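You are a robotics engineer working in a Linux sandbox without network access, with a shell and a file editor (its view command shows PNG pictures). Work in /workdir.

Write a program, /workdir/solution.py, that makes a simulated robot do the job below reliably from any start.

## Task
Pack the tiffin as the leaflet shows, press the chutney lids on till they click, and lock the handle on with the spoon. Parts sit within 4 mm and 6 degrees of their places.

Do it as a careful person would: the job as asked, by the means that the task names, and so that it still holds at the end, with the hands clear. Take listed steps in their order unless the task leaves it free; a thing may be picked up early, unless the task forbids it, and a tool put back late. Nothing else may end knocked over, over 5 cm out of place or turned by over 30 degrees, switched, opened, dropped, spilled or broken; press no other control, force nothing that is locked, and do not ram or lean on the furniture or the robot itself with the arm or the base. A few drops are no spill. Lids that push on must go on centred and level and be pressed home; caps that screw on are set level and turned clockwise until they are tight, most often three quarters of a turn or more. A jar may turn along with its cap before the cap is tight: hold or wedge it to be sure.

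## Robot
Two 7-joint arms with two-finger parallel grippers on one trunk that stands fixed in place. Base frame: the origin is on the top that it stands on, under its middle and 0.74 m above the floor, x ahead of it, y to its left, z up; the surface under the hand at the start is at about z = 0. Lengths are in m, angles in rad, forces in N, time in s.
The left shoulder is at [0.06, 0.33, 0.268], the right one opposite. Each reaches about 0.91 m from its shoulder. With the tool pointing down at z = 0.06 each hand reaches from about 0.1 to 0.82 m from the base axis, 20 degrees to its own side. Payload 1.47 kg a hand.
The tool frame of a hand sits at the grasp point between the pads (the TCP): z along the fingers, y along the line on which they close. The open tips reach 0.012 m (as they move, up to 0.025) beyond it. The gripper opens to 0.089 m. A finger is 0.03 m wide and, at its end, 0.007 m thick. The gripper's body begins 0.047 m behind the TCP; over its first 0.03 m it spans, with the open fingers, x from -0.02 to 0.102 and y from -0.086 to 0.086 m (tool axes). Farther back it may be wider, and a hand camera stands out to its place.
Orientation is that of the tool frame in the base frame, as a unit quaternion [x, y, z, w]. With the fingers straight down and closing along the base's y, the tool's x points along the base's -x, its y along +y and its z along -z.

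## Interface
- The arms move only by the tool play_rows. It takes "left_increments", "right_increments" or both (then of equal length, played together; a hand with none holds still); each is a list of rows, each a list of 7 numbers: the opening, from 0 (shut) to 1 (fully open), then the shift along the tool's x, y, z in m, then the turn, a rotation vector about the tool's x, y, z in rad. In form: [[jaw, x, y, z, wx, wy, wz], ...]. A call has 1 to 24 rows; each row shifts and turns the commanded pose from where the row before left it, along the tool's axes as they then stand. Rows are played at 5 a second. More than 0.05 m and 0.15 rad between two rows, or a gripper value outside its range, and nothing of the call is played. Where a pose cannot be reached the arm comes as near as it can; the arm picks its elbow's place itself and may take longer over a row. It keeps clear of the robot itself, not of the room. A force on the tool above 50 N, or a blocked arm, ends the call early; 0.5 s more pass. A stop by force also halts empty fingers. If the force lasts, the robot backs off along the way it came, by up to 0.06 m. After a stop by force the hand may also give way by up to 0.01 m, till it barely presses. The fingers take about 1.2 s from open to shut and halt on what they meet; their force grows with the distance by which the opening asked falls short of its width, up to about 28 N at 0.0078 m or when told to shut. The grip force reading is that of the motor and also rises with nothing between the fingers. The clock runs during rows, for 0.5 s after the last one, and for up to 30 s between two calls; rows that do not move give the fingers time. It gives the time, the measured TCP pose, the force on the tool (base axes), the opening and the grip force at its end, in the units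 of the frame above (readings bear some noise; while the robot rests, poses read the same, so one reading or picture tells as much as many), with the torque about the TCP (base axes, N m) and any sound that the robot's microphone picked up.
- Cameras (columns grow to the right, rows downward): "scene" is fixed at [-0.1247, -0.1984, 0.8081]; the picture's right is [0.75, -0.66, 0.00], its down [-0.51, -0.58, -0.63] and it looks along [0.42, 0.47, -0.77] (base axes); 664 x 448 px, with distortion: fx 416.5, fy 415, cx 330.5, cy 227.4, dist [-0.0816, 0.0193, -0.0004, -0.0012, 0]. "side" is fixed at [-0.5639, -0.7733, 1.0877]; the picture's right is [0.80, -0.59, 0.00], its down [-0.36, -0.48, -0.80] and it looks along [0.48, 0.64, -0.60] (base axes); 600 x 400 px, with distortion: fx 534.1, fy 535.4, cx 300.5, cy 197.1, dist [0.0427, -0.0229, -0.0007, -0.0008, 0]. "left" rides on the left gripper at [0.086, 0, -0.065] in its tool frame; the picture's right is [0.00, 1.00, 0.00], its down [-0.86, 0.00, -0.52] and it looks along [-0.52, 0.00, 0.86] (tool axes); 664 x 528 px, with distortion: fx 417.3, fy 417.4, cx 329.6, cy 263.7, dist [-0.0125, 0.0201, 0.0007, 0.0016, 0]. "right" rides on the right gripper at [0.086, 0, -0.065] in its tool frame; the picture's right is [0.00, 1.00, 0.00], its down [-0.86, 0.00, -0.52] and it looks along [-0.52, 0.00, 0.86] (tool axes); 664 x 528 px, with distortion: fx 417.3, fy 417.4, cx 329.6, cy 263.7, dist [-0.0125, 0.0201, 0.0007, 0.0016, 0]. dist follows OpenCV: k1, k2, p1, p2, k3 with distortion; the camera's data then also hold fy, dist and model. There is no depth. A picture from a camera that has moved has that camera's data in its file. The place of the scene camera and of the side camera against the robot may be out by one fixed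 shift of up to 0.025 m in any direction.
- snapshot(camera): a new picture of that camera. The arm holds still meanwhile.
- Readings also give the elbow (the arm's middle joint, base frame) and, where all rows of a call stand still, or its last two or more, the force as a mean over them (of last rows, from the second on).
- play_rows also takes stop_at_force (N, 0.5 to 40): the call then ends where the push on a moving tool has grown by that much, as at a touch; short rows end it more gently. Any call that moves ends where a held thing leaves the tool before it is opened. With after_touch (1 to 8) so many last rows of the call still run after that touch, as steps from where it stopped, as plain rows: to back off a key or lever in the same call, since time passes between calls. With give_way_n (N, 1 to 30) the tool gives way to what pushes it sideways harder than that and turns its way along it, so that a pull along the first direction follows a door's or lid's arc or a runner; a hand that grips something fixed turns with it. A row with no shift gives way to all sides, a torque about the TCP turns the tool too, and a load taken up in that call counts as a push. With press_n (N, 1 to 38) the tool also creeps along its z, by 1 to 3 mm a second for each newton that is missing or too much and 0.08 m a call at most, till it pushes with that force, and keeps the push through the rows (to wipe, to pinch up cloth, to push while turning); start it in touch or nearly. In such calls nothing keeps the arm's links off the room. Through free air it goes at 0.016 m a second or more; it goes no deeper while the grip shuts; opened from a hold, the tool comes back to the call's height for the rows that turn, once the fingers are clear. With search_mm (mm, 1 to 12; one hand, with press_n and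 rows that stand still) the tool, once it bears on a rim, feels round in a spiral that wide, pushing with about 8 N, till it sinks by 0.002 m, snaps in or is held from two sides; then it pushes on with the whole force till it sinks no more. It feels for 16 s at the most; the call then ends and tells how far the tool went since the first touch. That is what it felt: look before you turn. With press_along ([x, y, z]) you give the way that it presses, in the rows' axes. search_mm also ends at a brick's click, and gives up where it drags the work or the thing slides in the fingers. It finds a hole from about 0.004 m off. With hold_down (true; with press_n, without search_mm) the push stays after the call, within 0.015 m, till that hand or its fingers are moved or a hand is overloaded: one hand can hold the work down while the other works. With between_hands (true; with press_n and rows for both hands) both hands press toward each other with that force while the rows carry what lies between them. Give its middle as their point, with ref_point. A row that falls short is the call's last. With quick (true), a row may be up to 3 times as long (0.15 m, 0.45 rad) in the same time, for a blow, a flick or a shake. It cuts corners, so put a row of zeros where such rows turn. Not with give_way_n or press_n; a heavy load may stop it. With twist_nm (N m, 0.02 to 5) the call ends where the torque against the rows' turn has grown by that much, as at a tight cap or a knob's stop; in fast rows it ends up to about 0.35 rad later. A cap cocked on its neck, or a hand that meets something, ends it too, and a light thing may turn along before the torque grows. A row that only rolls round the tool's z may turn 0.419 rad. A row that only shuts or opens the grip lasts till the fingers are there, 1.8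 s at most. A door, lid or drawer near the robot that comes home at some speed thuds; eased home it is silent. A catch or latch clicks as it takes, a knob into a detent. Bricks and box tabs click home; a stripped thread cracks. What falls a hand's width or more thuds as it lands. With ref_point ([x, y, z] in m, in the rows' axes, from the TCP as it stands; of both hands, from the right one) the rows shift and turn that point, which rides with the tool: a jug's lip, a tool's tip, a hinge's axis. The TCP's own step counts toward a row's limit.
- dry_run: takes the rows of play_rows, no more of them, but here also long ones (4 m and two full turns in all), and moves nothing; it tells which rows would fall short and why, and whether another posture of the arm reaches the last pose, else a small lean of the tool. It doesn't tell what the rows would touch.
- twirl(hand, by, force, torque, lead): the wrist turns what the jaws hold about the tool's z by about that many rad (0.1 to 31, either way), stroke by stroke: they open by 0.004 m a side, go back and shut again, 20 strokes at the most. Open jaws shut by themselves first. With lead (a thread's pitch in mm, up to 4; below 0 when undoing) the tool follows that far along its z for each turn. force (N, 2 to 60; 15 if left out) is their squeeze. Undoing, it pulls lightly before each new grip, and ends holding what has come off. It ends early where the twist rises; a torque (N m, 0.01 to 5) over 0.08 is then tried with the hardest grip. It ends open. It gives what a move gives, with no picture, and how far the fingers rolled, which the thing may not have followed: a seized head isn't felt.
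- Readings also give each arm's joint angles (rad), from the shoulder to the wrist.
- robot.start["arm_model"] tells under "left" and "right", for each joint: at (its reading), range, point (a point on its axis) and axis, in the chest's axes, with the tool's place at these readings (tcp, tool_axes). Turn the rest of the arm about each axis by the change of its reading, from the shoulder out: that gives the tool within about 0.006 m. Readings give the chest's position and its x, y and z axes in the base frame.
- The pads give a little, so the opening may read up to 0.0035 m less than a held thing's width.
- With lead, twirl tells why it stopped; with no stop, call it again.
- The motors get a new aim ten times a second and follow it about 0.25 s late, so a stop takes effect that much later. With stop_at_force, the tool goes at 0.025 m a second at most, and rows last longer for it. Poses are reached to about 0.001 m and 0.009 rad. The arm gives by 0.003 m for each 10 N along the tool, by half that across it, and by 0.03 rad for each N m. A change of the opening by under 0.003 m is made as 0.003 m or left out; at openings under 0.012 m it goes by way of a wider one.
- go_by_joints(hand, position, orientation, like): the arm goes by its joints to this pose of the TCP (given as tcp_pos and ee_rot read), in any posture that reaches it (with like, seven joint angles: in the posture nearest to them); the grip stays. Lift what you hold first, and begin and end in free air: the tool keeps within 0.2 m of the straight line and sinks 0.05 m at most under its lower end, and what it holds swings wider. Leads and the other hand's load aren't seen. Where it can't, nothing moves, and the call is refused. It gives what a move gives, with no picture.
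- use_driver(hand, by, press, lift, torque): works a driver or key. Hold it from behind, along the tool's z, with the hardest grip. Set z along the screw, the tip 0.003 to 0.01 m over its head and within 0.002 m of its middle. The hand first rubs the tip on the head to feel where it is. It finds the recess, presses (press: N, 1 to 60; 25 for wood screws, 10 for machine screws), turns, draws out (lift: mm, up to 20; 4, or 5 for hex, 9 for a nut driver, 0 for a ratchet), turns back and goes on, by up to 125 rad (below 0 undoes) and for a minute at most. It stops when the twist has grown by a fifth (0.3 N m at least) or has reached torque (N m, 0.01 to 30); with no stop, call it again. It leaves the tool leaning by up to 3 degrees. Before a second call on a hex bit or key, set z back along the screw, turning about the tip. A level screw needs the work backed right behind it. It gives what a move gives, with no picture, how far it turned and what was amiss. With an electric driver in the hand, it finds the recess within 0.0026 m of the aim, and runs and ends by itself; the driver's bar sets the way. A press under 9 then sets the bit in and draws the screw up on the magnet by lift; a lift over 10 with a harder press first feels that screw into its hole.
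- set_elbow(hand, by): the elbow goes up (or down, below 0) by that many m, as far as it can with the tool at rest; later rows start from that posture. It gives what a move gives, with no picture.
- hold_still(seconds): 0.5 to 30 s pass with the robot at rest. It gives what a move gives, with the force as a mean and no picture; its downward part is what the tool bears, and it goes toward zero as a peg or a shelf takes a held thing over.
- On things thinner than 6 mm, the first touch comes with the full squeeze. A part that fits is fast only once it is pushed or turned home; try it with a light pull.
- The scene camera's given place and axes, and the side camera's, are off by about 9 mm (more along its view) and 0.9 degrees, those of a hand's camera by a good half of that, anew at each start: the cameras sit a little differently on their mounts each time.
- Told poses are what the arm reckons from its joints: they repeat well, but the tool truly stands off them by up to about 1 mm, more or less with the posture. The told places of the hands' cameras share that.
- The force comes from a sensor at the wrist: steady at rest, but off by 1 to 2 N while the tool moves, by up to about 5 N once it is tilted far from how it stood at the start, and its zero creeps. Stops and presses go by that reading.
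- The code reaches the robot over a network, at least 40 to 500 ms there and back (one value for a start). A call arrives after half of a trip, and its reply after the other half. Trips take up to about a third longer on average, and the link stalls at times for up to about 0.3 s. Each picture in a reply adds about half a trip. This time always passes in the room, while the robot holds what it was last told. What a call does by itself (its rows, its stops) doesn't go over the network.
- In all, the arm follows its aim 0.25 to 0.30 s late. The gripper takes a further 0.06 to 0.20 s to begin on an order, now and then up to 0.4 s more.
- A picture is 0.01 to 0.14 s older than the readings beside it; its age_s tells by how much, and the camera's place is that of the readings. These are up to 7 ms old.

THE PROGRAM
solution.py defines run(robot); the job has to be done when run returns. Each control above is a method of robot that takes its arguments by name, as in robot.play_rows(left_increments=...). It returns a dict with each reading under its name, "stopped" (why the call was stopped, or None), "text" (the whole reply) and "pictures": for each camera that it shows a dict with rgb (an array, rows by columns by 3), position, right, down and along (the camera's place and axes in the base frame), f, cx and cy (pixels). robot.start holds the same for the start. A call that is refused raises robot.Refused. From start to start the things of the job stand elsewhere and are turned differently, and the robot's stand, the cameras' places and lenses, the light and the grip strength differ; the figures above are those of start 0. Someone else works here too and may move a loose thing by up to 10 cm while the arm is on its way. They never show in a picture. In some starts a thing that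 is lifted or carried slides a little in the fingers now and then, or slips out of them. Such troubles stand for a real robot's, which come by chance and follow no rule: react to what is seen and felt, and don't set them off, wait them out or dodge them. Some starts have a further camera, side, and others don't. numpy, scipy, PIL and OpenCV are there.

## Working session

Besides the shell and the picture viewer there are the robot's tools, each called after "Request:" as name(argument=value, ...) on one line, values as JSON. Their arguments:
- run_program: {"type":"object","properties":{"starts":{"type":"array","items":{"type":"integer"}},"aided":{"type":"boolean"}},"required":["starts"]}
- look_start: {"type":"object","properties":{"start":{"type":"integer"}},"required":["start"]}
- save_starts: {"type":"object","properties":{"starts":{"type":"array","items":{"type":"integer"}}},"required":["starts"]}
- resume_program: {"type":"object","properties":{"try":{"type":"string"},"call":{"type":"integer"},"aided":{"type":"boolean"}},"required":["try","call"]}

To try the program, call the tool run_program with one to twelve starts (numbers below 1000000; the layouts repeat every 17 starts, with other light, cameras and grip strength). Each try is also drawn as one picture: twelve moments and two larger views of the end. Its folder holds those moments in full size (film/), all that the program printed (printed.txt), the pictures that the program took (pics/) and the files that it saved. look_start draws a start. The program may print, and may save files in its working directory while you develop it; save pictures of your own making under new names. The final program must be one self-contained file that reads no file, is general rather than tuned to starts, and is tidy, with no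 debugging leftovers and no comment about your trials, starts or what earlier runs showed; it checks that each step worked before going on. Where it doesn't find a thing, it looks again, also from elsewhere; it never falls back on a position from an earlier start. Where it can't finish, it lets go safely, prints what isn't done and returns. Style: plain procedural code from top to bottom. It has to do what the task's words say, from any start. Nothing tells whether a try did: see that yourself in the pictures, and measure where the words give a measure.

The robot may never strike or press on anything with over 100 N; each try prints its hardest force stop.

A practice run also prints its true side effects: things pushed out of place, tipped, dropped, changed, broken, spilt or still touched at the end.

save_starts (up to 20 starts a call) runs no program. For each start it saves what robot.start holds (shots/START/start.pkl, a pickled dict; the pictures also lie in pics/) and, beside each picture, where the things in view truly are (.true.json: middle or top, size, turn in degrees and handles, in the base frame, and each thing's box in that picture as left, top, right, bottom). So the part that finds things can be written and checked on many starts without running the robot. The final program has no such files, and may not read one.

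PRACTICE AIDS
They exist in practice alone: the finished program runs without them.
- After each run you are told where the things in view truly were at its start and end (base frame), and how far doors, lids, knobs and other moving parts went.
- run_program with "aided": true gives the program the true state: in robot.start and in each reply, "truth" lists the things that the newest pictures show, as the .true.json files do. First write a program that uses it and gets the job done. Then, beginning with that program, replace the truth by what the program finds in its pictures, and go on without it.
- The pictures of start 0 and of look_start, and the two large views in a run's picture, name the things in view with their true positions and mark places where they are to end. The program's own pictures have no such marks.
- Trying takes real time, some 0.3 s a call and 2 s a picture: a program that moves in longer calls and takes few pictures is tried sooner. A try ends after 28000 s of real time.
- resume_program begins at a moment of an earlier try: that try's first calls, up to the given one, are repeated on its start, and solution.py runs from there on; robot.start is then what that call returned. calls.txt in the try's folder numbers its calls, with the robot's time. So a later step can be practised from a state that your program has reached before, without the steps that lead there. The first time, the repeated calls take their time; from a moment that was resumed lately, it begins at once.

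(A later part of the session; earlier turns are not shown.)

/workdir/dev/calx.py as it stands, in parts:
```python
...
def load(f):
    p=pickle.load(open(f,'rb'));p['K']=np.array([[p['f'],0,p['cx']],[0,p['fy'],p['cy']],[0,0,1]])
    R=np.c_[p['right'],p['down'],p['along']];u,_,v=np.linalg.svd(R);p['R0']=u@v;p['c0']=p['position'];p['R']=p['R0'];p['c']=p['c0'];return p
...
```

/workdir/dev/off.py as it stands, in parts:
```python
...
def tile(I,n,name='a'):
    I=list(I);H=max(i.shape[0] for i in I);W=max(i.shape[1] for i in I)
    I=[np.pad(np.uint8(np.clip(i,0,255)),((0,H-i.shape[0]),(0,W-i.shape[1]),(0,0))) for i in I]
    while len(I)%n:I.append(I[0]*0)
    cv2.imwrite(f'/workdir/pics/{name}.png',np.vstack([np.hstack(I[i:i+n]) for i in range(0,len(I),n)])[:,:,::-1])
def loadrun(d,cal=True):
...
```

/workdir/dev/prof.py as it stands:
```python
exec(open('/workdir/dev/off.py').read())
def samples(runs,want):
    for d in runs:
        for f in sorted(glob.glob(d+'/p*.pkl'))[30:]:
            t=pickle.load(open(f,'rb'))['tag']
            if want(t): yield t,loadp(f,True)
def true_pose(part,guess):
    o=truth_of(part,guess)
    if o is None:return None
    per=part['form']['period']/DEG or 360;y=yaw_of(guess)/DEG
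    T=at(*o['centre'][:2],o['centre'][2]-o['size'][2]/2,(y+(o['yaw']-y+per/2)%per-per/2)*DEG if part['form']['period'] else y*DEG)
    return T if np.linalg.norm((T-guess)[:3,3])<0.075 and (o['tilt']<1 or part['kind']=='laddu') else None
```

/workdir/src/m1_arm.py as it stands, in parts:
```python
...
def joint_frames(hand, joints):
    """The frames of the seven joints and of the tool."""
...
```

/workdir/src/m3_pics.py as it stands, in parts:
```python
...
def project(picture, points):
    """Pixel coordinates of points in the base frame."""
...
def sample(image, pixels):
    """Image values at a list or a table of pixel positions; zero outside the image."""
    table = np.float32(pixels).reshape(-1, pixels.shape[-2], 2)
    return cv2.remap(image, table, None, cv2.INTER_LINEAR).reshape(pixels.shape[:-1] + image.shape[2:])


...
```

```bash
cd /workdir && grep -h "said" runs/016*/log.txt | grep -v "so far" | cut -c1-110 | tail -n +8; cat > /tmp/v.py <<'EOF'
exec(open('/workdir/dev/prof.py').read())
D=pickle.load(open('/workdir/runs/016_start23/self.pkl','rb'))
def info(e):
    F=joint_frames('left',e)[3];return (0.516-F[1,3]).round(3),F[1,:3].round(2),F[[0,2],3].round(2)
for i in (20,21,22,70,229,263,279,339):print(i,*info(D[i][3]))
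print('free')
L=[(info(d[1]+(d[3]-d[1])*s),i) for i,d in enumerate(D) if d[0]=='left' and d[5] and abs(d[2]-d[3]).max()<0.1 for s in np.linspace(0,1,11)]
seen=set()
for a,i in sorted(L,key=lambda x:x[0][0]):
    if i not in seen and len(seen)<14:seen.add(i);print(i,*a)
EOF
python3 /tmp/v.py;  python3 -c "
import cv2,numpy as np,glob
F=sorted(glob.glob('runs/016_start23/film/*'));cv2.imwrite('pics/a.png',np.hstack([cv2.imread(F[i]) for i in (2,4)]))"
```

```text
[347.5]  said go_by_joints the left forearm leant on something, up to 33 N
[347.5]  said go_by_joints stopped (left hand): the arm was blocked; the commanded pose is now the measured on
[405.0]  said go_by_joints the left forearm leant on something, up to 40 N
[405.0]  said go_by_joints stopped (left hand): the arm was blocked (forearm on something outside); the comman
[407.3]  said go_by_joints the left forearm leant on something, up to 20 N
[591.3]  said go_by_joints the left forearm leant on something, up to 32 N
[591.3]  said go_by_joints stopped (left hand): the arm was blocked (forearm on something outside); the comman
[787.3]  said go_by_joints the left forearm leant on something, up to 33 N
[787.3]  said go_by_joints stopped (left hand): the arm was blocked (forearm on something outside); the comman
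[868.0]  said go_by_joints the left forearm leant on something, up to 54 N
[868.0]  said go_by_joints stopped (left hand): the arm was blocked (forearm on something outside); the comman
[870.0]  said go_by_joints the left forearm leant on something, up to 67 N
[870.0]  said go_by_joints stopped (left hand): the arm was blocked (forearm on something outside); the comman
[903.8]  said go_by_joints the left forearm leant on something, up to 96 N
[903.8]  said go_by_joints stopped (left hand): the arm was blocked (forearm on something outside); the comman
[907.2]  said go_by_joints the left forearm leant on something, up to 61 N
[907.2]  said go_by_joints stopped (left hand): the arm was blocked (forearm on something outside); the comman
[975.4]  said go_by_joints the left forearm leant on something, up to 43 N
[975.4]  said go_by_joints stopped (left hand): the arm was blocked (forearm on something outside); the comman
[1053.2]  said go_by_joints the left forearm leant on something, up to 56 N
[1053.2]  said go_by_joints stopped (left hand): the arm was blocked (forearm on something outside); the comma
20 0.112 [ 0.32  0.81 -0.49] [-0.16  0.46]
21 0.11 [ 0.33  0.79 -0.52] [-0.15  0.47]
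22 0.31 [ 0.36  0.39 -0.85] [0.12 0.53]
70 0.126 [ 0.23  0.83 -0.5 ] [-0.18  0.43]
229 0.106 [ 0.12  0.76 -0.64] [-0.12  0.49]
263 0.139 [-0.17  0.98 -0.05] [-0.08  0.53]
279 0.139 [-0.15  0.99 -0.07] [-0.02  0.55]
339 0.133 [ 0.    0.96 -0.29] [-0.    0.55]
free
68 0.091 [ 0.66  0.28 -0.7 ] [-0.2   0.37]
69 0.091 [ 0.66  0.28 -0.7 ] [-0.2   0.37]
124 0.097 [ 0.63  0.16 -0.76] [0.09 0.55]
125 0.097 [ 0.63  0.16 -0.76] [0.09 0.55]
150 0.097 [ 0.46  0.54 -0.7 ] [-0.21  0.37]
151 0.097 [ 0.46  0.54 -0.7 ] [-0.21  0.37]
250 0.103 [ 0.56  0.4  -0.72] [0.12 0.55]
302 0.103 [ 0.38 -0.38 -0.84] [0.19 0.52]
303 0.103 [ 0.38 -0.38 -0.84] [0.19 0.52]
252 0.104 [ 0.51  0.45 -0.73] [0.09 0.55]
92 0.106 [ 0.28  0.51 -0.81] [0.07 0.55]
230 0.106 [ 0.12  0.76 -0.64] [-0.12  0.49]
111 0.107 [ 0.28  0.66 -0.7 ] [0.02 0.55]
284 0.107 [ 0.69  0.09 -0.72] [0.07 0.55]
```

View /workdir/pics/a.png

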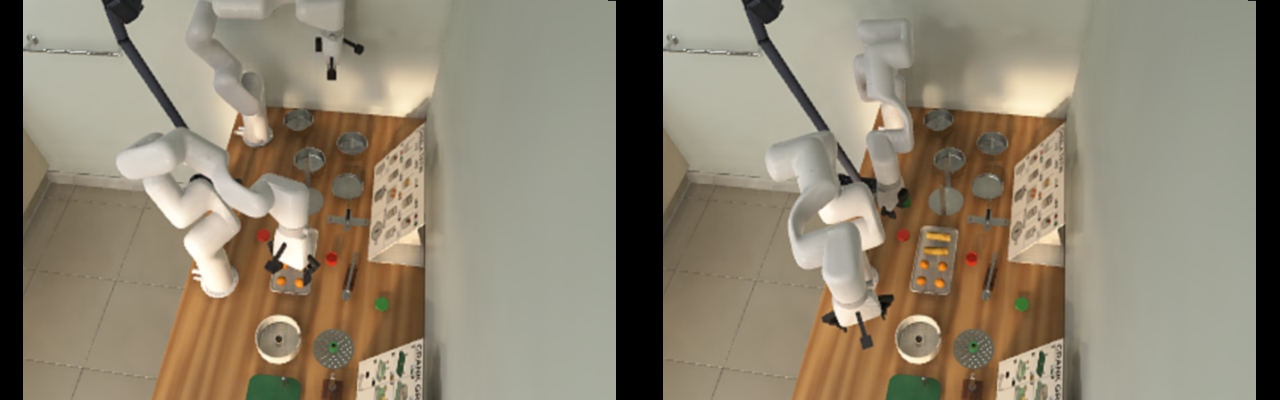

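```bash
cd /workdir && grep -H " room " runs/01*/log.txt | sed 's/np.float64//g; s/runs.//; s/.log.txt.*room//' | awk '{split($1,a,"start"); printf "%d %s %s %s\n", a[2]%17,$1,substr($2,3,5),substr($3,2,5)}' | sort -n | awk '{if($1!=l)printf "\n%s: ",$1; l=$1; printf "%s/%s ",$3,$4}'; cat > /tmp/v.py <<'EOF'
exec(open('/workdir/dev/prof.py').read())
P,T=loadrun('/workdir/runs/014_start23')
I=[]
for p in P:
    L=np.c_[np.linspace(0.0,0.7,15),np.full(15,0.516),np.zeros(15)];u=project(p,L)
    if sample(p['seen'],u).sum()>5 and len(I)<2 and p['pose'][1,3]<0.36:
        im=p['raw'].copy();print(p['file'],p['pose'][:3,3])
        for a in u:cv2.circle(im,tuple(np.int32(a).tolist()),3,(255,0,255),-1)
        I.append(im)
tile(I,2)
EOF
python3 /tmp/v.py
```

```text
front/0.696 0.688/0.864 0.688/0.864 0.688/0.864 
1: front/0.752 0.752/0.812 
2: front/0.736 0.736/0.717 
3: 0.74)/0.516 
4: front/0.684 0.684/0.608 
5: 0.74)/0.620 
6: front/0.748 0.744/0.516 0.744/0.516 
8: front/0.736 
9: front/0.756 0.756/0.624 0.756/0.624 
11: front/0.756 
12: 0.748/0.660 
13: front/0.696 0.696/0.660 
15: front/0.752 
16: front/0.744 /workdir/runs/014_start23/p001.pkl [0.4551 0.01   0.3883]
/workdir/runs/014_start23/p002.pkl [0.5386 0.016  0.388 ]
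```

View /workdir/pics/a.png

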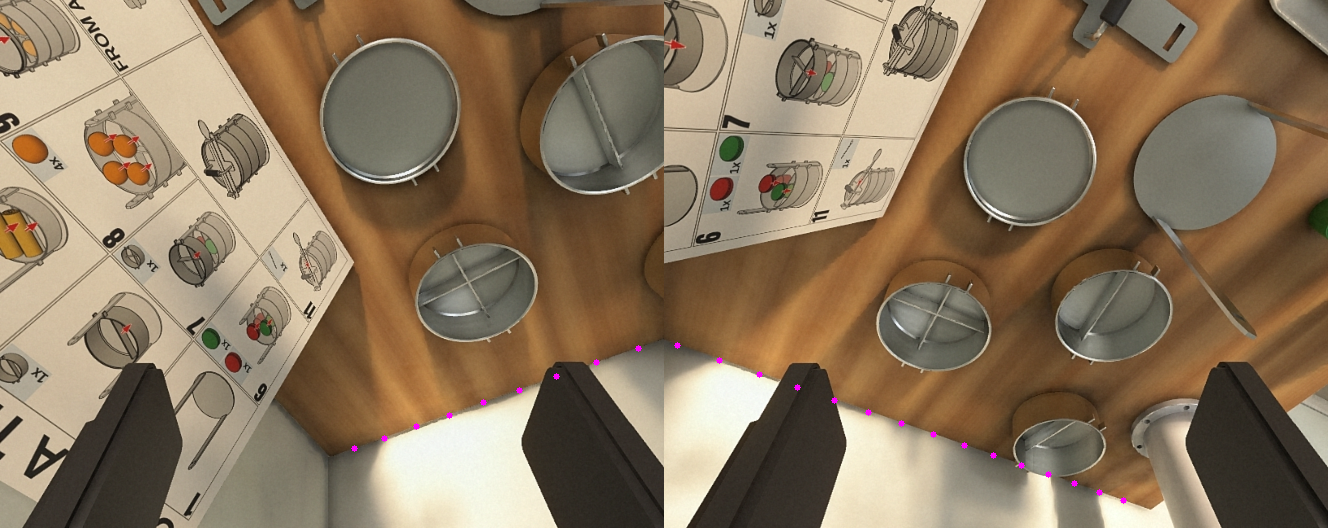

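```bash
cd /workdir && ls src dev runs && wc -l src/* && cat src/m0*.py src/m1*.py
```

```text
dev:
build.py
calx.py
ed.py
fake.py
gridf.py
lay.py
lg.sh
mont.py
off.py
prof.py
r_pano.py
r_survey.py
rooms.pkl
x_aim.py
x_all.py
x_all2.py
x_base.py
x_kin.py
x_safe.py
x_self.py
x_wrap.py

runs:
002_start0
003_start3
004_start0
005_start12
006_start12
007_start12
008_start12
010_start17
010_start20
010_start23
010_start25
010_start31
010_start34
011_start18
011_start19
011_start21
011_start23
011_start25
011_start26
011_start28
011_start30
011_start32
011_start33
011_start34
012_start12
012_start17
012_start23
012_start26
013_start23
014_start17
014_start23
014_start26
014_start30
015_start17
015_start18
015_start19
015_start20
015_start21
015_start22
016_start23

src:
dbg.py
m0_head.py
m1_arm.py
m2_move.py
m3_pics.py
m4_shapes.py
m5_fit.py
m6_look.py
m7_parts.py
m8_plan.py
m9_act.py
   47 src/dbg.py
   80 src/m0_head.py
  204 src/m1_arm.py
   98 src/m2_move.py
  182 src/m3_pics.py
   86 src/m4_shapes.py
  184 src/m5_fit.py
   73 src/m6_look.py
  114 src/m7_parts.py
  174 src/m8_plan.py
  321 src/m9_act.py
 1563 total
"""Packs the cheela tiffin as its leaflet shows and locks the handle on with the spoon.

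Poses are 4 x 4 matrices in the base frame. A part's frame sits in the middle of its
underside. The carrier's x axis runs through its two uprights, toward the spoon's bowl.
"""
import itertools

import cv2
import numpy as np
from scipy import ndimage
from scipy.optimize import least_squares
from scipy.spatial.transform import Rotation

HANDS = ("left", "right")
OTHER = {"left": "right", "right": "left"}
FULL_OPEN = 0.0888
MM = 0.001
DEG = np.pi / 180
state = {}


# ---------------------------------------------------------------- poses

def rot_y(angle):
    c, s = np.cos(angle), np.sin(angle)
    return np.array([[c, 0, s], [0, 1, 0], [-s, 0, c]])


def rot_z(angle):
    c, s = np.cos(angle), np.sin(angle)
    return np.array([[c, -s, 0], [s, c, 0], [0, 0, 1]])


def frame(position, axes):
    result = np.eye(4)
    result[:3, :3], result[:3, 3] = axes, position
    return result


def at(x=0.0, y=0.0, z=0.0, yaw=0.0):
    return frame((x, y, z), rot_z(yaw))


def twist(six):
    """The pose given by a shift and a rotation vector."""
    return frame(six[:3], Rotation.from_rotvec(six[3:]).as_matrix())


def untwist(pose):
    return np.r_[pose[:3, 3], Rotation.from_matrix(pose[:3, :3]).as_rotvec()]


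def inverse(pose):
    return frame(-pose[:3, :3].T @ pose[:3, 3], pose[:3, :3].T)


def moved(pose, points):
    return np.asarray(points) @ pose[:3, :3].T + pose[:3, 3]


def raised(pose, height):
    return at(z=height) @ pose


def yaw_of(pose):
    return np.arctan2(pose[1, 0], pose[0, 0])


def tilt_of(pose):
    return np.arccos(np.clip(pose[2, 2], -1, 1))


def apart(first, second):
    """Level distance between two poses."""
    return np.linalg.norm(first[:2, 3] - second[:2, 3])


def tool_down(x=0.0, y=0.0, z=0.0, heading=0.0, pitch=0.0):
    """A tool pose with the fingers down. The camera looks along heading; pitch swings the fingers that way."""
    return frame((x, y, z), rot_z(heading) @ rot_y(np.pi - pitch))


# ---------------------------------------------------------------- the arms and the room around them

SHOULDER = {"left": np.array([0.06, 0.33, 0.268]), "right": np.array([0.06, -0.33, 0.268])}
SENSE = {"left": -1, "right": 1}
LINKS = np.array([(0, 0, 0), (0, 0, 0), (0, 0, 0), (0.0525, 0, 0.293), (-0.0775, 0, 0.3425), (0, 0, 0),
                  (-0.076, 0, 0.097)])
FLANGE = at(z=0.1498, yaw=np.pi)
LOWEST = np.array([-2.45, -1.75, -2.9, 0.6, -2.92, -1.5, -2.92])
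HIGHEST = np.array([2.45, 1.75, 2.9, 3.08, 2.92, 2.9, 2.92])
# The swings of the wrist round the tool's axis: as it usually stands, and turned over one way or the other,
# which brings the hand close to its own shoulder.
WRISTS = ((0.0, 0.2, -0.2, 0.4, -0.4, 0.6, -0.6, 0.85, -0.85), (2.7, 2.5, 2.3), (-2.7, -2.5, -2.3))
LENS = np.array([0.086, 0, -0.065])
ARM_BALLS = ((2, (0, 0, 0.15), 0.06), (3, (0, 0, 0), 0.09), (3, (-0.0775, 0, 0.08), 0.08),
             (3, (-0.0775, 0, 0.2), 0.06), (4, (0, 0, 0), 0.075), (6, (0, 0, -0.1), 0.052))
FOOT_BALLS = {hand: np.array([(*SHOULDER[hand][:2], z, r) for z, r in
                              ((0, 0.066), (0.05, 0.055), (0.1, 0.055), (0.15, 0.055), (0.2, 0.055), (0.27, 0.07))])
              for hand in HANDS}
POLE_BALLS = np.array([(0, 0, 0.03, 0.055), (0.025, 0, 0.09, 0.048)]
                      + [(-0.01 - 0.13 * t, 0, 0.13 + 0.55 * t, 0.04) for t in np.linspace(0, 1, 12)])


def joint_frames(hand, joints):
    """The frames of the seven joints and of the tool."""
    result, current = [], frame(SHOULDER[hand], np.eye(3))
    for index, angle in enumerate(joints):
        current = current @ frame(LINKS[index], rot_y(angle) if index % 2 else rot_z(SENSE[hand] * angle))
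        result.append(current)
    return result + [current @ FLANGE]


def joints_for(hand, tool, swing):
    """Joint angles for a tool pose, with the wrist swung that far round the tool's axis; None if out of reach."""
    flange = tool @ inverse(FLANGE)
    shoulder = moved(inverse(flange), SHOULDER[hand])
    roll = (np.pi - np.arctan2(shoulder[1], shoulder[0]) + swing) % (2 * np.pi) - np.pi
    wrist = flange[:3, :3] @ rot_z(-roll)
    span = wrist.T @ (flange[:3, 3] - SHOULDER[hand]) - LINKS[6]
    upper, fore = np.linalg.norm(LINKS[3:5], axis=1)
    bend = (span @ span - upper ** 2 - fore ** 2) / (2 * upper * fore)
    if abs(bend) > 1:
        return None
    elbow = np.arccos(bend) + np.arcsin(LINKS[3, 0] / upper) - np.arcsin(LINKS[4, 0] / fore)
    across, _, along = rot_y(-elbow) @ LINKS[3] + LINKS[4]
    if abs(span[1]) > 0.97 * abs(across):
        return None
    turn = np.arcsin(-span[1] / across)
    if abs(swing) > 2:
        turn = np.copysign(np.pi, turn) - turn
    nod = np.arctan2(across * np.cos(turn), along) - np.arctan2(span[0], span[2])
    nod = (nod + 2) % (2 * np.pi) - 2
    axes = wrist @ rot_y(-nod) @ rot_z(-turn) @ rot_y(-elbow)
    spin = np.arctan(-axes[2, 1] / axes[2, 0]) if np.hypot(*axes[2, :2]) > 0.02 else 0.0
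    axes = axes @ rot_z(-spin)
    joints = np.array([np.arctan2(-axes[0, 1], axes[1, 1]), np.arctan2(-axes[2, 0], axes[2, 2]),
                       spin, elbow, turn, nod, roll])
    joints[::2] *= SENSE[hand]
    return joints if np.all(joints > LOWEST) and np.all(joints < HIGHEST) else None


def wrist_of(hand, joints):
    turn = SENSE[hand] * joints[4]
    return WRISTS[0 if abs(turn) < np.pi / 2 else 1 if turn < 0 else 2]


def tip_reach(opening):
    """How far the fingertips stand beyond the TCP."""
    return np.sqrt(0.055 ** 2 - (opening / 2 - 0.0089) ** 2) - 0.030


def hand_balls(opening):
    """Balls (x, y, z, radius) that cover the gripper and its camera, in the tool frame."""
    half, tip = opening / 2, tip_reach(opening)
    finger = np.array([(0.009, half + 0.003, tip - 0.006, 0.006), (-0.009, half + 0.003, tip - 0.006, 0.006),
                       (0, half + 0.004, tip - 0.02, 0.012), (0, half + 0.008, tip - 0.045, 0.013),
                       (0, half + 0.024, -0.036, 0.012), (0, min(half + 0.037, 0.073), -0.054, 0.014),
                       (0, 0.018, -0.082, 0.04)])
    body = [(0, 0, -0.12, 0.045), (0, 0, -0.17, 0.045), (0.089, 0, -0.082, 0.024), (0.055, 0, -0.1, 0.02),
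            (-0.04, 0, -0.098, 0.025)]
    return np.vstack([finger, finger * (1, -1, 1, 1), body])


def arm_balls(hand, joints, tool_balls):
    """Balls that cover an arm's links, and those of its tool, in the base frame."""
    frames = joint_frames(hand, joints)
    links = np.array([(*moved(frames[index], place), radius) for index, place, radius in ARM_BALLS])
    return links, np.c_[moved(frames[7], tool_balls[:, :3]), tool_balls[:, 3]]


def gap_between(first, second):
    distance = np.linalg.norm(first[:, None, :3] - second[None, :, :3], axis=2)
    return (distance - first[:, None, 3] - second[None, :, 3]).min()


def surroundings(hand, ignore=(), other_joints=None):
    """What a hand has to keep clear of: the rest of the robot as balls, and things as posts (x, y, radius, top)."""
    other = OTHER[hand]
    links, tool = arm_balls(other, joints_now(other) if other_joints is None else other_joints, hand_balls(FULL_OPEN))
    rest = np.vstack([links, tool, FOOT_BALLS[other], (*SHOULDER[other], 0.1)]) + (0, 0, 0, 0.008)
    return np.vstack([rest, POLE_BALLS]), posts_of_things(ignore)


def clearance(hand, joints, tool_balls, around):
    """The least gap between an arm in this posture and everything around it."""
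    links, tool = arm_balls(hand, joints, tool_balls)
    balls = np.vstack([links, tool])
    x, y, z, radius = balls.T
    room, posts = state["room"], around[1]
    gaps = [room["front"] - x, room["left"] - y, np.maximum(y - room["clutter"], z - 0.19)]
    for foot, low, high in room["leaflets"]:
        gaps.append(np.maximum.reduce([low - y, y - high, z - 0.28, 0.875 * (foot - x) + 0.484 * z]))
    level = np.hypot(x - posts[:, :1], y - posts[:, 1:2]) - posts[:, 2:3]
    gaps.extend(np.maximum(level, z - posts[:, 3:]))
    return min((np.min(gaps, axis=0) - radius).min(), gap_between(balls, around[0]),
               gap_between(tool, FOOT_BALLS[hand]))


def postures(hand, wrist, tools, tool_balls, around, margin=0.004):
    """Yields (cost, joint angles at the first pose) for every swing of the wrist in which all the poses are clear."""
    for swing in wrist:
        chain, least = [], 1.0
        for tool in tools:
            joints = joints_for(hand, tool, swing)
            if joints is None or (chain and abs(joints[6] - chain[-1][6]) > 1.5):
                break
            least = min(least, clearance(hand, joints, tool_balls, around))
            if least < margin:
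                break
            chain.append(joints)
        else:
            yield abs(swing - wrist[0]) + 0.01 / (least - margin + 0.004), chain[0]
            if least > 0.025:
                return


def best_posture(hand, wrist, tool, tool_balls, around, margin=0.004):
    found = postures(hand, wrist, [tool], tool_balls, around, margin)
    return min(found, key=lambda posture: posture[0], default=(0, None))[1]


def stretch_is_clear(hand, start, end, tool_balls, around, steady):
    """Whether the arm can go by its joints between two postures, no closer to things than at the ends."""
    if steady:
        first, middle, last = (joint_frames(hand, joints)[7][2, :3] for joints in (start, (start + end) / 2, end))
        if np.linalg.norm(middle - (first + last) / 2) > 0.15:
            return False
    needed = min(0.012, *(clearance(hand, joints, tool_balls, around) - 0.002 for joints in (start, end)))
    count = int(sweep(start, end) / 0.02) + 2
    steps = sorted(np.linspace(0, 1, count + 1)[1:-1], key=lambda step: abs(step - 0.5))
    return all(clearance(hand, start + (end - start) * step, tool_balls, around) > needed for step in steps)


def sweep(start, end):
    """Roughly how far the arm's links move between two postures."""
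    return np.abs(end - start) @ (0.5, 0.5, 0.3, 0.4, 0.2, 0.2, 0.12)


def pieces(hand, start, end):
    """The postures that cut a stretch into pieces on which the tool neither strays nor sinks far."""
    middle = (start + end) / 2
    first, between, last = (joint_frames(hand, joints)[7][:3, 3] for joints in (start, middle, end))
    if np.linalg.norm(between - (first + last) / 2) < 0.15 and between[2] > min(first[2], last[2]) - 0.03:
        return [end]
    return pieces(hand, start, middle) + pieces(hand, middle, end)


def stations(hand, ends, tool_balls, around):
    """Yields postures to pass through: straight over the two ends first, then anywhere."""
    ends = [(wrist_of(hand, joints), joint_frames(hand, joints)[7]) for joints in ends]
    for height in (0.14, 0.22, 0.28, 0.35):
        for wrist, tool in ends:
            if tool[2, 3] < height - 0.01:
                yield best_posture(hand, wrist, raised(tool, height - tool[2, 3]), tool_balls, around)
    chance, first, last = state["chance"], ends[0][1][:2, 3], ends[1][1][:2, 3]
    for wrist, tool in ends * 300:
        place = first + chance.random() * (last - first) + chance.normal(0, 0.08, 2)
        turned = frame((*place, chance.uniform(0.12, 0.38)), rot_z(chance.normal(0, 1.2)) @ tool[:3, :3])
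        yield best_posture(hand, wrist, turned, tool_balls, around, 0.015)


def find_route(hand, goal, tool_balls, around, steady, roundabout):
    """Postures that lead clear of everything from where the arm is to the goal, or None."""
    def link(chains, joints):
        nearest = sorted(chains, key=lambda chain: sweep(chain[-1], joints) + 0.1 * len(chain))[:3]
        return next((chain + [joints] for chain in nearest
                     if stretch_is_clear(hand, chain[-1], joints, tool_balls, around, steady)), None)

    start = joints_now(hand)
    if not roundabout and stretch_is_clear(hand, start, goal, tool_balls, around, steady):
        return pieces(hand, start, goal)
    outward, homeward = [[start]], [[goal]]
    for joints in itertools.islice(stations(hand, (start, goal), tool_balls, around), 8 * roundabout, None):
        if joints is not None:
            out, home = link(outward, joints), link(homeward, joints)
            if out and home:
                chain = out + home[-2::-1]
                return [piece for a, b in zip(chain, chain[1:]) for piece in pieces(hand, a, b)]
            if out or home:
                (outward if out else homeward).append(out or home)
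    return None
```

```bash
cd /workdir && cat src/m2*.py src/m3*.py src/dbg.py dev/build.py dev/ed.py
```

```text
# ---------------------------------------------------------------- moving

def call(name, **arguments):
    reply = getattr(state["robot"], name)(**arguments)
    state["now"].update(reply)
    state["heard"] += [line for line in reply["text"].splitlines() if line.startswith("heard")]
    odd_lines(name, reply)  #DBG
    return reply


def joints_now(hand):
    return np.array(state["now"][hand + "_joint angles"], float)


def tool_now(hand):
    now = state["now"]
    return frame(now[hand + "_tcp_pos"], Rotation.from_quat(now[hand + "_ee_rot"]).as_matrix())


def opening_now(hand):
    return float(state["now"][hand + "_grip_width"])


def force_now(hand):
    return np.array(state["now"][hand + "_ft_force"], float)


def play(hand, rows, **more):
    """Plays rows and keeps count of the commanded pose; False if the call was stopped."""
    stopped = call("play_rows", **{hand + "_increments": [[state["jaw"][hand], *row] for row in rows]}, **more)["stopped"]
    for row in rows:
        state["aim"][hand] = state["aim"][hand] @ twist(row)
    if stopped:
        state["aim"][hand] = tool_now(hand)
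    return not stopped


def set_jaw(hand, opening):
    state["jaw"][hand] = opening / FULL_OPEN
    for _ in range(3):
        if play(hand, [[0.0] * 6] * 3):
            break


def glide(hand, goal, step=5 * MM, stop=8.0):
    """Moves the tool straight to a pose in rows of about that step; False if a push of stop newtons ends it early."""
    free = force_now(hand)
    for _ in range(12):
        start = state["aim"][hand]
        whole = untwist(inverse(start) @ goal)
        count = int(max(np.linalg.norm(whole[:3]) / step, np.linalg.norm(whole[3:]) / 0.04 + 1))
        poses = [start @ twist(whole * share) for share in np.linspace(0, 1, count + 1)[:25]]
        if not play(hand, [untwist(inverse(a) @ b).tolist() for a, b in zip(poses, poses[1:])], stop_at_force=stop):
            note("glide stop", ((tool_now(hand) - goal)[:3, 3] * 1000).round(1), force_now(hand))  #DBG
            if "row's line" in state["now"]["stopped"]:
                gone = moved(inverse(start), tool_now(hand)[:3, 3])
                state["aim"][hand] = start @ twist(whole * (gone @ whole[:3]) / (whole[:3] @ whole[:3]))
            return False
        lag = (tool_now(hand) - poses[-1])[:3, 3]
        if np.linalg.norm(lag) > 1.9 * MM and np.linalg.norm(force_now(hand) - free) < 1.5:
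            note("REBASE", (lag * 1000).round(1))  #DBG
            state["aim"][hand] = at(*lag) @ poses[-1]
        elif count <= 24:
            note("glide", (goal[:3, 3] * 1000).round(1), (untwist(inverse(goal) @ tool_now(hand)) * 1000).round(1), force_now(hand), opening_now(hand), level=2)  #DBG
            return True
    return False


def go_to_posture(hand, joints):
    tool = joint_frames(hand, joints)[7]
    try:
        reply = call("go_by_joints", hand=hand, position=tool[:3, 3].tolist(), like=joints.tolist(),
                     orientation=Rotation.from_matrix(tool[:3, :3]).as_quat().tolist())
    except state["robot"].Refused as refusal:
        note("refused", hand, joints, refusal)  #DBG
        return False
    note("go", hand, joints.round(2), np.abs(joints_now(hand) - joints).max().round(3), reply["stopped"], level=0 if reply["stopped"] else 2)  #DBG
    state["aim"][hand] = tool_now(hand) if reply["stopped"] else tool
    return not reply["stopped"]


def travel(hand, goal, load=None):
    """Takes the arm through free air to a posture. load is (a part's name, its pose in the tool frame)."""
    tool_balls = hand_balls(opening_now(hand))
    if load:
        tool_balls = np.vstack([tool_balls, part_balls(*load)])
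    for attempt in range(3):
        route = find_route(hand, goal, tool_balls, surroundings(hand, load[:1] if load else ()), bool(load), attempt > 0)
        if route is None:
            note("no route", hand, joints_now(hand), goal, level=0)  #DBG
            return False
        if all(go_to_posture(hand, joints) for joints in route):
            return True
        if load and state["now"]["stopped"]:
            break
    return False


# ---------------------------------------------------------------- pictures

WOOD = np.array([0.45, 0.33, 0.22])
ROOM_BOX = (0, 1.0, -0.9, 1.2)
ROOM_STEP = 0.004


def finger_hulls(opening):
    """Convex pieces of the two fingers, as corner points in the tool frame."""
    half, tip = opening / 2, tip_reach(opening)
    boxes = [((-0.0155, 0.0155), (half - 0.0005, half + 0.0075), (tip - 0.045, tip + 0.0005)),
             ((-0.01, 0.01), (half, half + 0.014), (tip - 0.045, tip - 0.008)),
             ((-0.01, 0.01), (half, half + 0.021), (tip - 0.08, tip - 0.033)),
             ((-0.008, 0.008), (half, half + 0.05), (tip - 0.08, tip - 0.05))]
    return [np.array(list(itertools.product(*box))) * (1, side, 1) for box in boxes for side in (1, -1)]


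def develop(raw, hand, tool, opening):
    """Turns a camera's reply into a picture that knows where it was taken from."""
    turn = Rotation.from_matrix(np.c_[raw["right"], raw["down"], raw["along"]])
    picture = {"hand": hand, "tool": tool, "opening": opening, "raw": np.asarray(raw["rgb"], np.uint8),
               "told": frame(raw["position"], turn.as_matrix()), "dist": np.array(raw.get("dist", np.zeros(5)), float),
               "lens": np.array([[raw["f"], 0, raw["cx"]], [0, raw.get("fy", raw["f"]), raw["cy"]], [0, 0, 1]])}
    correct(picture)
    return picture


def correct(picture):
    """Applies what is known of the camera's mount and colour cast, and masks the fingers."""
    hand = picture["hand"]
    picture["pose"] = picture["told"] @ twist(state["mount"][hand])
    picture["rgb"] = cv2.GaussianBlur(picture["raw"] * np.float32(state["balance"][hand]), (0, 0), 0.7)
    picture["field"] = edge_field(picture["rgb"], 6)
    picture["seen"] = np.zeros(picture["raw"].shape[:2], np.uint8)
    picture["seen"][3:-3, 3:-3] = 1
    picture["seen"] = masked(picture, [moved(picture["tool"], hull) for hull in finger_hulls(picture["opening"])])["seen"]


def take_picture(hand):
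    call("hold_still", seconds=0.5)
    reply = call("snapshot", camera=hand)
    keep(reply["pictures"][hand], reply, hand, state.get("tag", ""))  #DBG
    return develop(reply["pictures"][hand], hand, tool_now(hand), opening_now(hand))


def project(picture, points):
    """Pixel coordinates of points in the base frame."""
    local = (points - picture["pose"][:3, 3]) @ picture["pose"][:3, :3]
    depth = np.maximum(local[..., 2], 0.004)
    x, y = local[..., 0] / depth, local[..., 1] / depth
    k1, k2, p1, p2, k3 = picture["dist"]
    a, b = np.clip(x, -1.1, 1.1), np.clip(y, -1.1, 1.1)
    r2 = a * a + b * b
    gain = 1 + r2 * (k1 + r2 * (k2 + r2 * k3))
    lens = picture["lens"]
    return np.stack([lens[0, 0] * (x * gain + 2 * p1 * a * b + p2 * (r2 + 2 * a * a)) + lens[0, 2],
                     lens[1, 1] * (y * gain + p1 * (r2 + 2 * b * b) + 2 * p2 * a * b) + lens[1, 2]], axis=-1)


def rays(picture, pixels):
    """Directions through pixels, in the camera's own axes."""
    flat = cv2.undistortPoints(np.array(pixels, float).reshape(-1, 1, 2), picture["lens"], picture["dist"])
    return np.c_[flat.reshape(-1, 2), np.ones(len(flat))]


def sample(image, pixels):
    """Image values at a list or a table of pixel positions; zero outside the image."""
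    table = np.float32(pixels).reshape(-1, pixels.shape[-2], 2)
    return cv2.remap(image, table, None, cv2.INTER_LINEAR).reshape(pixels.shape[:-1] + image.shape[2:])


def outline(picture, points):
    return cv2.convexHull(np.int32(np.round(np.clip(project(picture, points), -20000, 20000))))


def masked(picture, hulls, window=None):
    """The picture without what lies behind some convex bodies, or outside a convex window."""
    seen = picture["seen"].copy()
    if window is not None:
        seen &= cv2.erode(cv2.fillConvexPoly(np.zeros_like(seen), outline(picture, window), 1), np.ones((5, 5)))
    for hull in hulls:
        cv2.fillConvexPoly(seen, outline(picture, hull), 0)
        cv2.polylines(seen, [outline(picture, hull)], True, 0, 6)
    return dict(picture, seen=seen)


def shares(rgb):
    return rgb / (rgb.sum(axis=-1, keepdims=True) + 1e-3)


def level_grid(box, height, step):
    """Points of a level rectangle (x from, x to, y from, y to); rows run along y and columns along x."""
    x, y = np.meshgrid(np.arange(box[0], box[1], step), np.arange(box[2], box[3], step))
    return np.dstack([x, y, np.full_like(x, height)])


def balance_colours(pictures):
    """Channel gains that take a camera's colour cast out of the table top."""
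    grid = level_grid((0.1, 0.5, -0.4, 0.45), 0, 0.005)
    seen = np.vstack([sample(picture["raw"], project(picture, grid))[sample(picture["seen"], project(picture, grid)) > 0]
                      for picture in pictures])
    tints = shares(np.float32(seen[(seen.max(axis=1) < 250) & (seen.max(axis=1) > 50)]))
    warmth = tints[:, 0] - tints[:, 2]
    return WOOD / np.median(tints[warmth > 0.6 * np.percentile(warmth, 85)], axis=0)


def bare_table(pictures, grid):
    """For each point of a grid on the table: in how many pictures it is in view, and in how many it is bare wood."""
    views, bare = np.zeros(grid.shape[:2]), np.zeros(grid.shape[:2])
    for picture in pictures:
        pixels, eye = project(picture, grid), picture["pose"][:3, 3]
        seen = (sample(picture["seen"], pixels) > 0) & (np.linalg.norm(grid - eye, axis=2) < 2.2 * eye[2])
        red, green, blue = np.moveaxis(shares(sample(picture["rgb"], pixels)), 2, 0)
        views += seen
        bare += seen & (red - blue > 0.115) & (abs(green - WOOD[1]) < 0.035)
    return views, bare


def measure_room(pictures):
    """Finds the two walls and the leaflets' stands from where the bare table ends."""
    grid = level_grid(ROOM_BOX, 0, ROOM_STEP)
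    views, bare = bare_table(pictures, grid)
    labels, _ = ndimage.label(ndimage.binary_opening(bare > 0.3 * views, iterations=2))
    table = labels == np.bincount(labels[labels > 0]).argmax()
    x, y = grid[0, :, 0], grid[:, 0, 1]
    left = np.percentile(np.where(table, y[:, None], -1).max(axis=0)[(x > 0.1) & (x < 0.62)], 80)
    depth = np.where(table, x, 0).max(axis=1)
    near = depth[(y < left) & (y > left - 1.05)]
    front = np.percentile(near, 88)
    leaflets = []
    if np.any(near < front - 0.1):
        foot = np.median(near[near < front - 0.1])
        covered = ndimage.binary_opening((depth < foot + 0.018) & (y < left - 0.15), iterations=4)
        for rows, in ndimage.find_objects(ndimage.label(covered | ndimage.binary_closing(covered, iterations=8))[0]):
            if len(y[rows]) * ROOM_STEP > 0.15:
                leaflets.append((foot, y[rows][0] - ROOM_STEP, y[rows][-1] + ROOM_STEP))
    return {"front": front, "left": left, "leaflets": leaflets, "clutter": left, "bare": bare > 0.6 * views}


def matched_rays(pictures):
    """Pairs of rays (picture, picture, ray, ray, weight) that meet the same mark in two pictures."""
    finder, marks, found = cv2.SIFT_create(1200, contrastThreshold=0.015, enable_precise_upscale=True), [], []
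    for picture in pictures:
        grey = cv2.cvtColor(picture["raw"], cv2.COLOR_RGB2GRAY)
        spots, looks = finder.detectAndCompute(grey, cv2.erode(picture["seen"], np.ones((15, 15))))
        if len(spots) > 10:
            marks.append((picture, rays(picture, [spot.pt for spot in spots]), np.array([spot.size for spot in spots]),
                          np.sqrt(looks / (looks.sum(axis=1, keepdims=True) + 1e-6))))
    for first, second in itertools.combinations(marks, 2):
        pairs = np.array([(best.queryIdx, best.trainIdx) for best, next_best in
                          cv2.BFMatcher().knnMatch(first[3], second[3], k=2) if best.distance < 0.75 * next_best.distance])
        if len(pairs) >= 12:
            found.append((first[0], second[0], first[1][pairs[:, 0]], second[1][pairs[:, 1]],
                          np.minimum(1, 4 / first[2][pairs[:, 0]])))
    return found


def ray_misses(matches, mount):
    """By how many pixels matched rays miss each other if the camera sits off its told place by mount."""
    offset, misses = twist(mount), []
    for first, second, first_rays, second_rays, weight in matches:
        step = inverse(first["told"] @ offset) @ second["told"] @ offset
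        essential = np.cross(step[:3, 3], step[:3, :3], axis=0)
        a, b = second_rays @ essential.T, first_rays @ essential
        spread = np.sqrt((a[:, :2] ** 2 + b[:, :2] ** 2).sum(axis=1) + 1e-12)
        misses.append(weight * first["lens"][0, 0] * (first_rays * a).sum(axis=1) / spread)
    return np.concatenate(misses)


def calibrate(hand, pictures):
    """Works out how a hand's camera really sits on its mount."""
    own = [picture for picture in pictures if picture["hand"] == hand]
    matches, mount = matched_rays(own), state["mount"][hand]
    for scale in (5, 1.5, 0.4) if matches else ():
        mount = least_squares(lambda six: np.r_[ray_misses(matches, six), six * 30], mount, loss="cauchy",
                              f_scale=scale, x_scale=MM, max_nfev=25).x
    note("mount", hand, (mount * 1000).round(2), len(own), len(matches), (abs(ray_misses(matches, mount)) < 0.5).sum(), np.median(abs(ray_misses(matches, mount))))  #DBG
    state["mount"][hand] = mount
    for picture in own:
        correct(picture)


import pickle,time
np.set_printoptions(precision=4,suppress=True,linewidth=200)
def note(*a,level=1):
    t=state['now'].get('time_s',0) if 'now' in state else 0
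    if level<0 or state.get('offline'):print(f'[{t:.0f}]',*a)
    if not state.get('offline'):
        with open('log.txt','a') as f:print(f'[{t:.1f}]',['!','',' '][max(level,0)],*a,file=f)
def keep(raw,reply,hand,tag=''):
    n=state['count']=state.get('count',-1)+1
    state['truth']=reply.get('truth')
    pickle.dump(dict(raw=raw,truth=reply.get('truth'),hand=hand,opening=opening_now(hand),tool=tool_now(hand),aim=state['aim'][hand],joints={h:joints_now(h) for h in HANDS},tag=tag,mount=state['mount'],balance=state['balance'],room=state.get('room'),parts={n:{k:v for k,v in q.items() if k!='form'} for n,q in state.get('parts',{}).items()},calls=state.get('calls'),jaw=state.get('jaw'),parked=state.get('parked'),aims=state['aim']),open(f'p{n:03d}.pkl','wb'))
    note('picture',n,hand,tag,level=2)
KNOWN=('time_s','left_','right_','chest','head pan','left joints allow','right joints allow')
def odd_lines(name,reply):
    state['calls']=state.get('calls',0)+1
    state['truth']=reply.get('truth') or state.get('truth')
    for l in reply.get('text','').splitlines():
        if l.strip() and not l.startswith(KNOWN) and name!='snapshot':note('said',name,l[:300])
TRUE_NAME={'carrier':'tiffin carrier','two-part tin':'two-part','four-part tin':'four-part','cover':'shallow','handle':'carrying','spoon':'locking','roll':'cheela roll','laddu':'laddu','lid':'chutney pot lid'}
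def truth_of(part,pose):
    n=TRUE_NAME.get(part['kind']) or {'red':'tomato','green':'mint'}[part['tint']]
    T=[o for o in state.get('truth') or [] if o['name'].startswith(n)]
    return min(T,key=lambda o:np.linalg.norm(np.array(o['centre'])-moved(pose,(0,0,o['size'][2]/2))),default=None)
def off_truth(part,pose):
    o=truth_of(part,pose)
    if o is None:return None
    per=part['form']['period']/DEG
    d=(moved(inverse(pose),o['centre'])-(0,0,o['size'][2]/2))*1000
    if abs(d).max()>45 and part['name']=='red lid':return None
    return f"{d.round(1)} y{((o['yaw']-yaw_of(pose)/DEG+per/2)%per-per/2) if per else 0:.1f} t{o['tilt']}/{tilt_of(pose)/DEG:.0f}"
def true_in_carrier(part):
    c=state['parts']['carrier'];o=truth_of(c,c['pose'])
    if o is None:return None
    y=yaw_of(c['pose'])/DEG;T=at(*o['centre'][:2],0,(y+(o['yaw']-y+90)%180-90)*DEG);q=part;P=np.eye(4)
    while q is not c:P=q['place']@P;q=state['parts'][q['host']]
    return off_truth(part,T@P)
def restore(robot,f):
    d=pickle.loads(f) if isinstance(f,bytes) else pickle.load(open(f,'rb'))
    state.update({"robot": robot, "now": dict(robot.start), "refused": [], "at work": d['hand'], "measured by": d['hand'], "mount": d['mount'], "balance": d['balance'],"jaw": d['jaw'], "heard": [], "chance": np.random.default_rng(0),'aim':d['aims'],'room':d['room'],'parked':d['parked'],'truth':d['truth'],'calls':d['calls'],'parts':{n:dict(q,form=SHAPES[q['kind']]) for n,q in d['parts'].items()}})
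    for n,k,t,h,p in LEAFLET:state['parts'][n]['place']=at(*np.multiply(p,MM))
if 'run' in globals():
    real_run=run
    def run(robot):
        try:real_run(robot)
        except StopIteration:pass
import sys,glob,re
# usage: build.py [final] [extra files...]
final='final' in sys.argv
mods=sorted(glob.glob('/workdir/src/m*.py'))
txt=''.join(open(m).read() for m in mods)
if final:
    txt=''.join(l for l in txt.splitlines(True) if not l.rstrip().endswith('#DBG')).replace('.Refused as refusal:','.Refused:')
else:
    txt+=open('/workdir/src/dbg.py').read()
    for a in sys.argv[1:]:
        if a.endswith('.pkl'):
            import pickle,zlib
            d=pickle.load(open(a,'rb'));d.pop('raw');print('resume at call',d['calls'],d['tag']);txt+='import zlib\nSAVED=zlib.decompress(%r)\n'%zlib.compress(pickle.dumps(d))
        else: txt+=open(a).read()
open('/workdir/solution.py','w').write(txt)
print(len(txt.splitlines()),'lines')

import re
def sub(f,a,b,n=1):
    f='/workdir/src/'+[x for x in __import__('os').listdir('/workdir/src') if x.startswith(f)][0]
    s=open(f).read()
    assert a in s,(f,a)
    open(f,'w').write(s.replace(a,b) if n==0 else s.replace(a,b,n))
def put(text,after=None):
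    """replace top-level functions by name in src; new ones go after the previous one"""
    import glob
    for block in re.split(r'\n\n\n(?=def )',text.strip('\n')):
        name=re.match(r'def (\w+)',block).group(1);done=False
        for target in (name,after):
            for f in glob.glob('/workdir/src/m*.py'):
                s=open(f).read()
                m=re.search(r'^def %s\(.*?(?=\n\n\n|\n?\Z)'%target,s,re.S|re.M)
                if m:
                    open(f,'w').write(s[:m.start()]+(block if target==name else m.group(0)+'\n\n\n'+block)+s[m.end():]);done=True;break
            if done:break
        assert done,name
        after=name
def drop(name):
    import glob
    for f in glob.glob('/workdir/src/m*.py'):
        s=open(f).read()
        m=re.search(r'^def %s\(.*?(\n\n\n|\Z)'%name,s,re.S|re.M)
        if m: open(f,'w').write(s[:m.start()]+s[m.end():]);return
    assert 0,name
```

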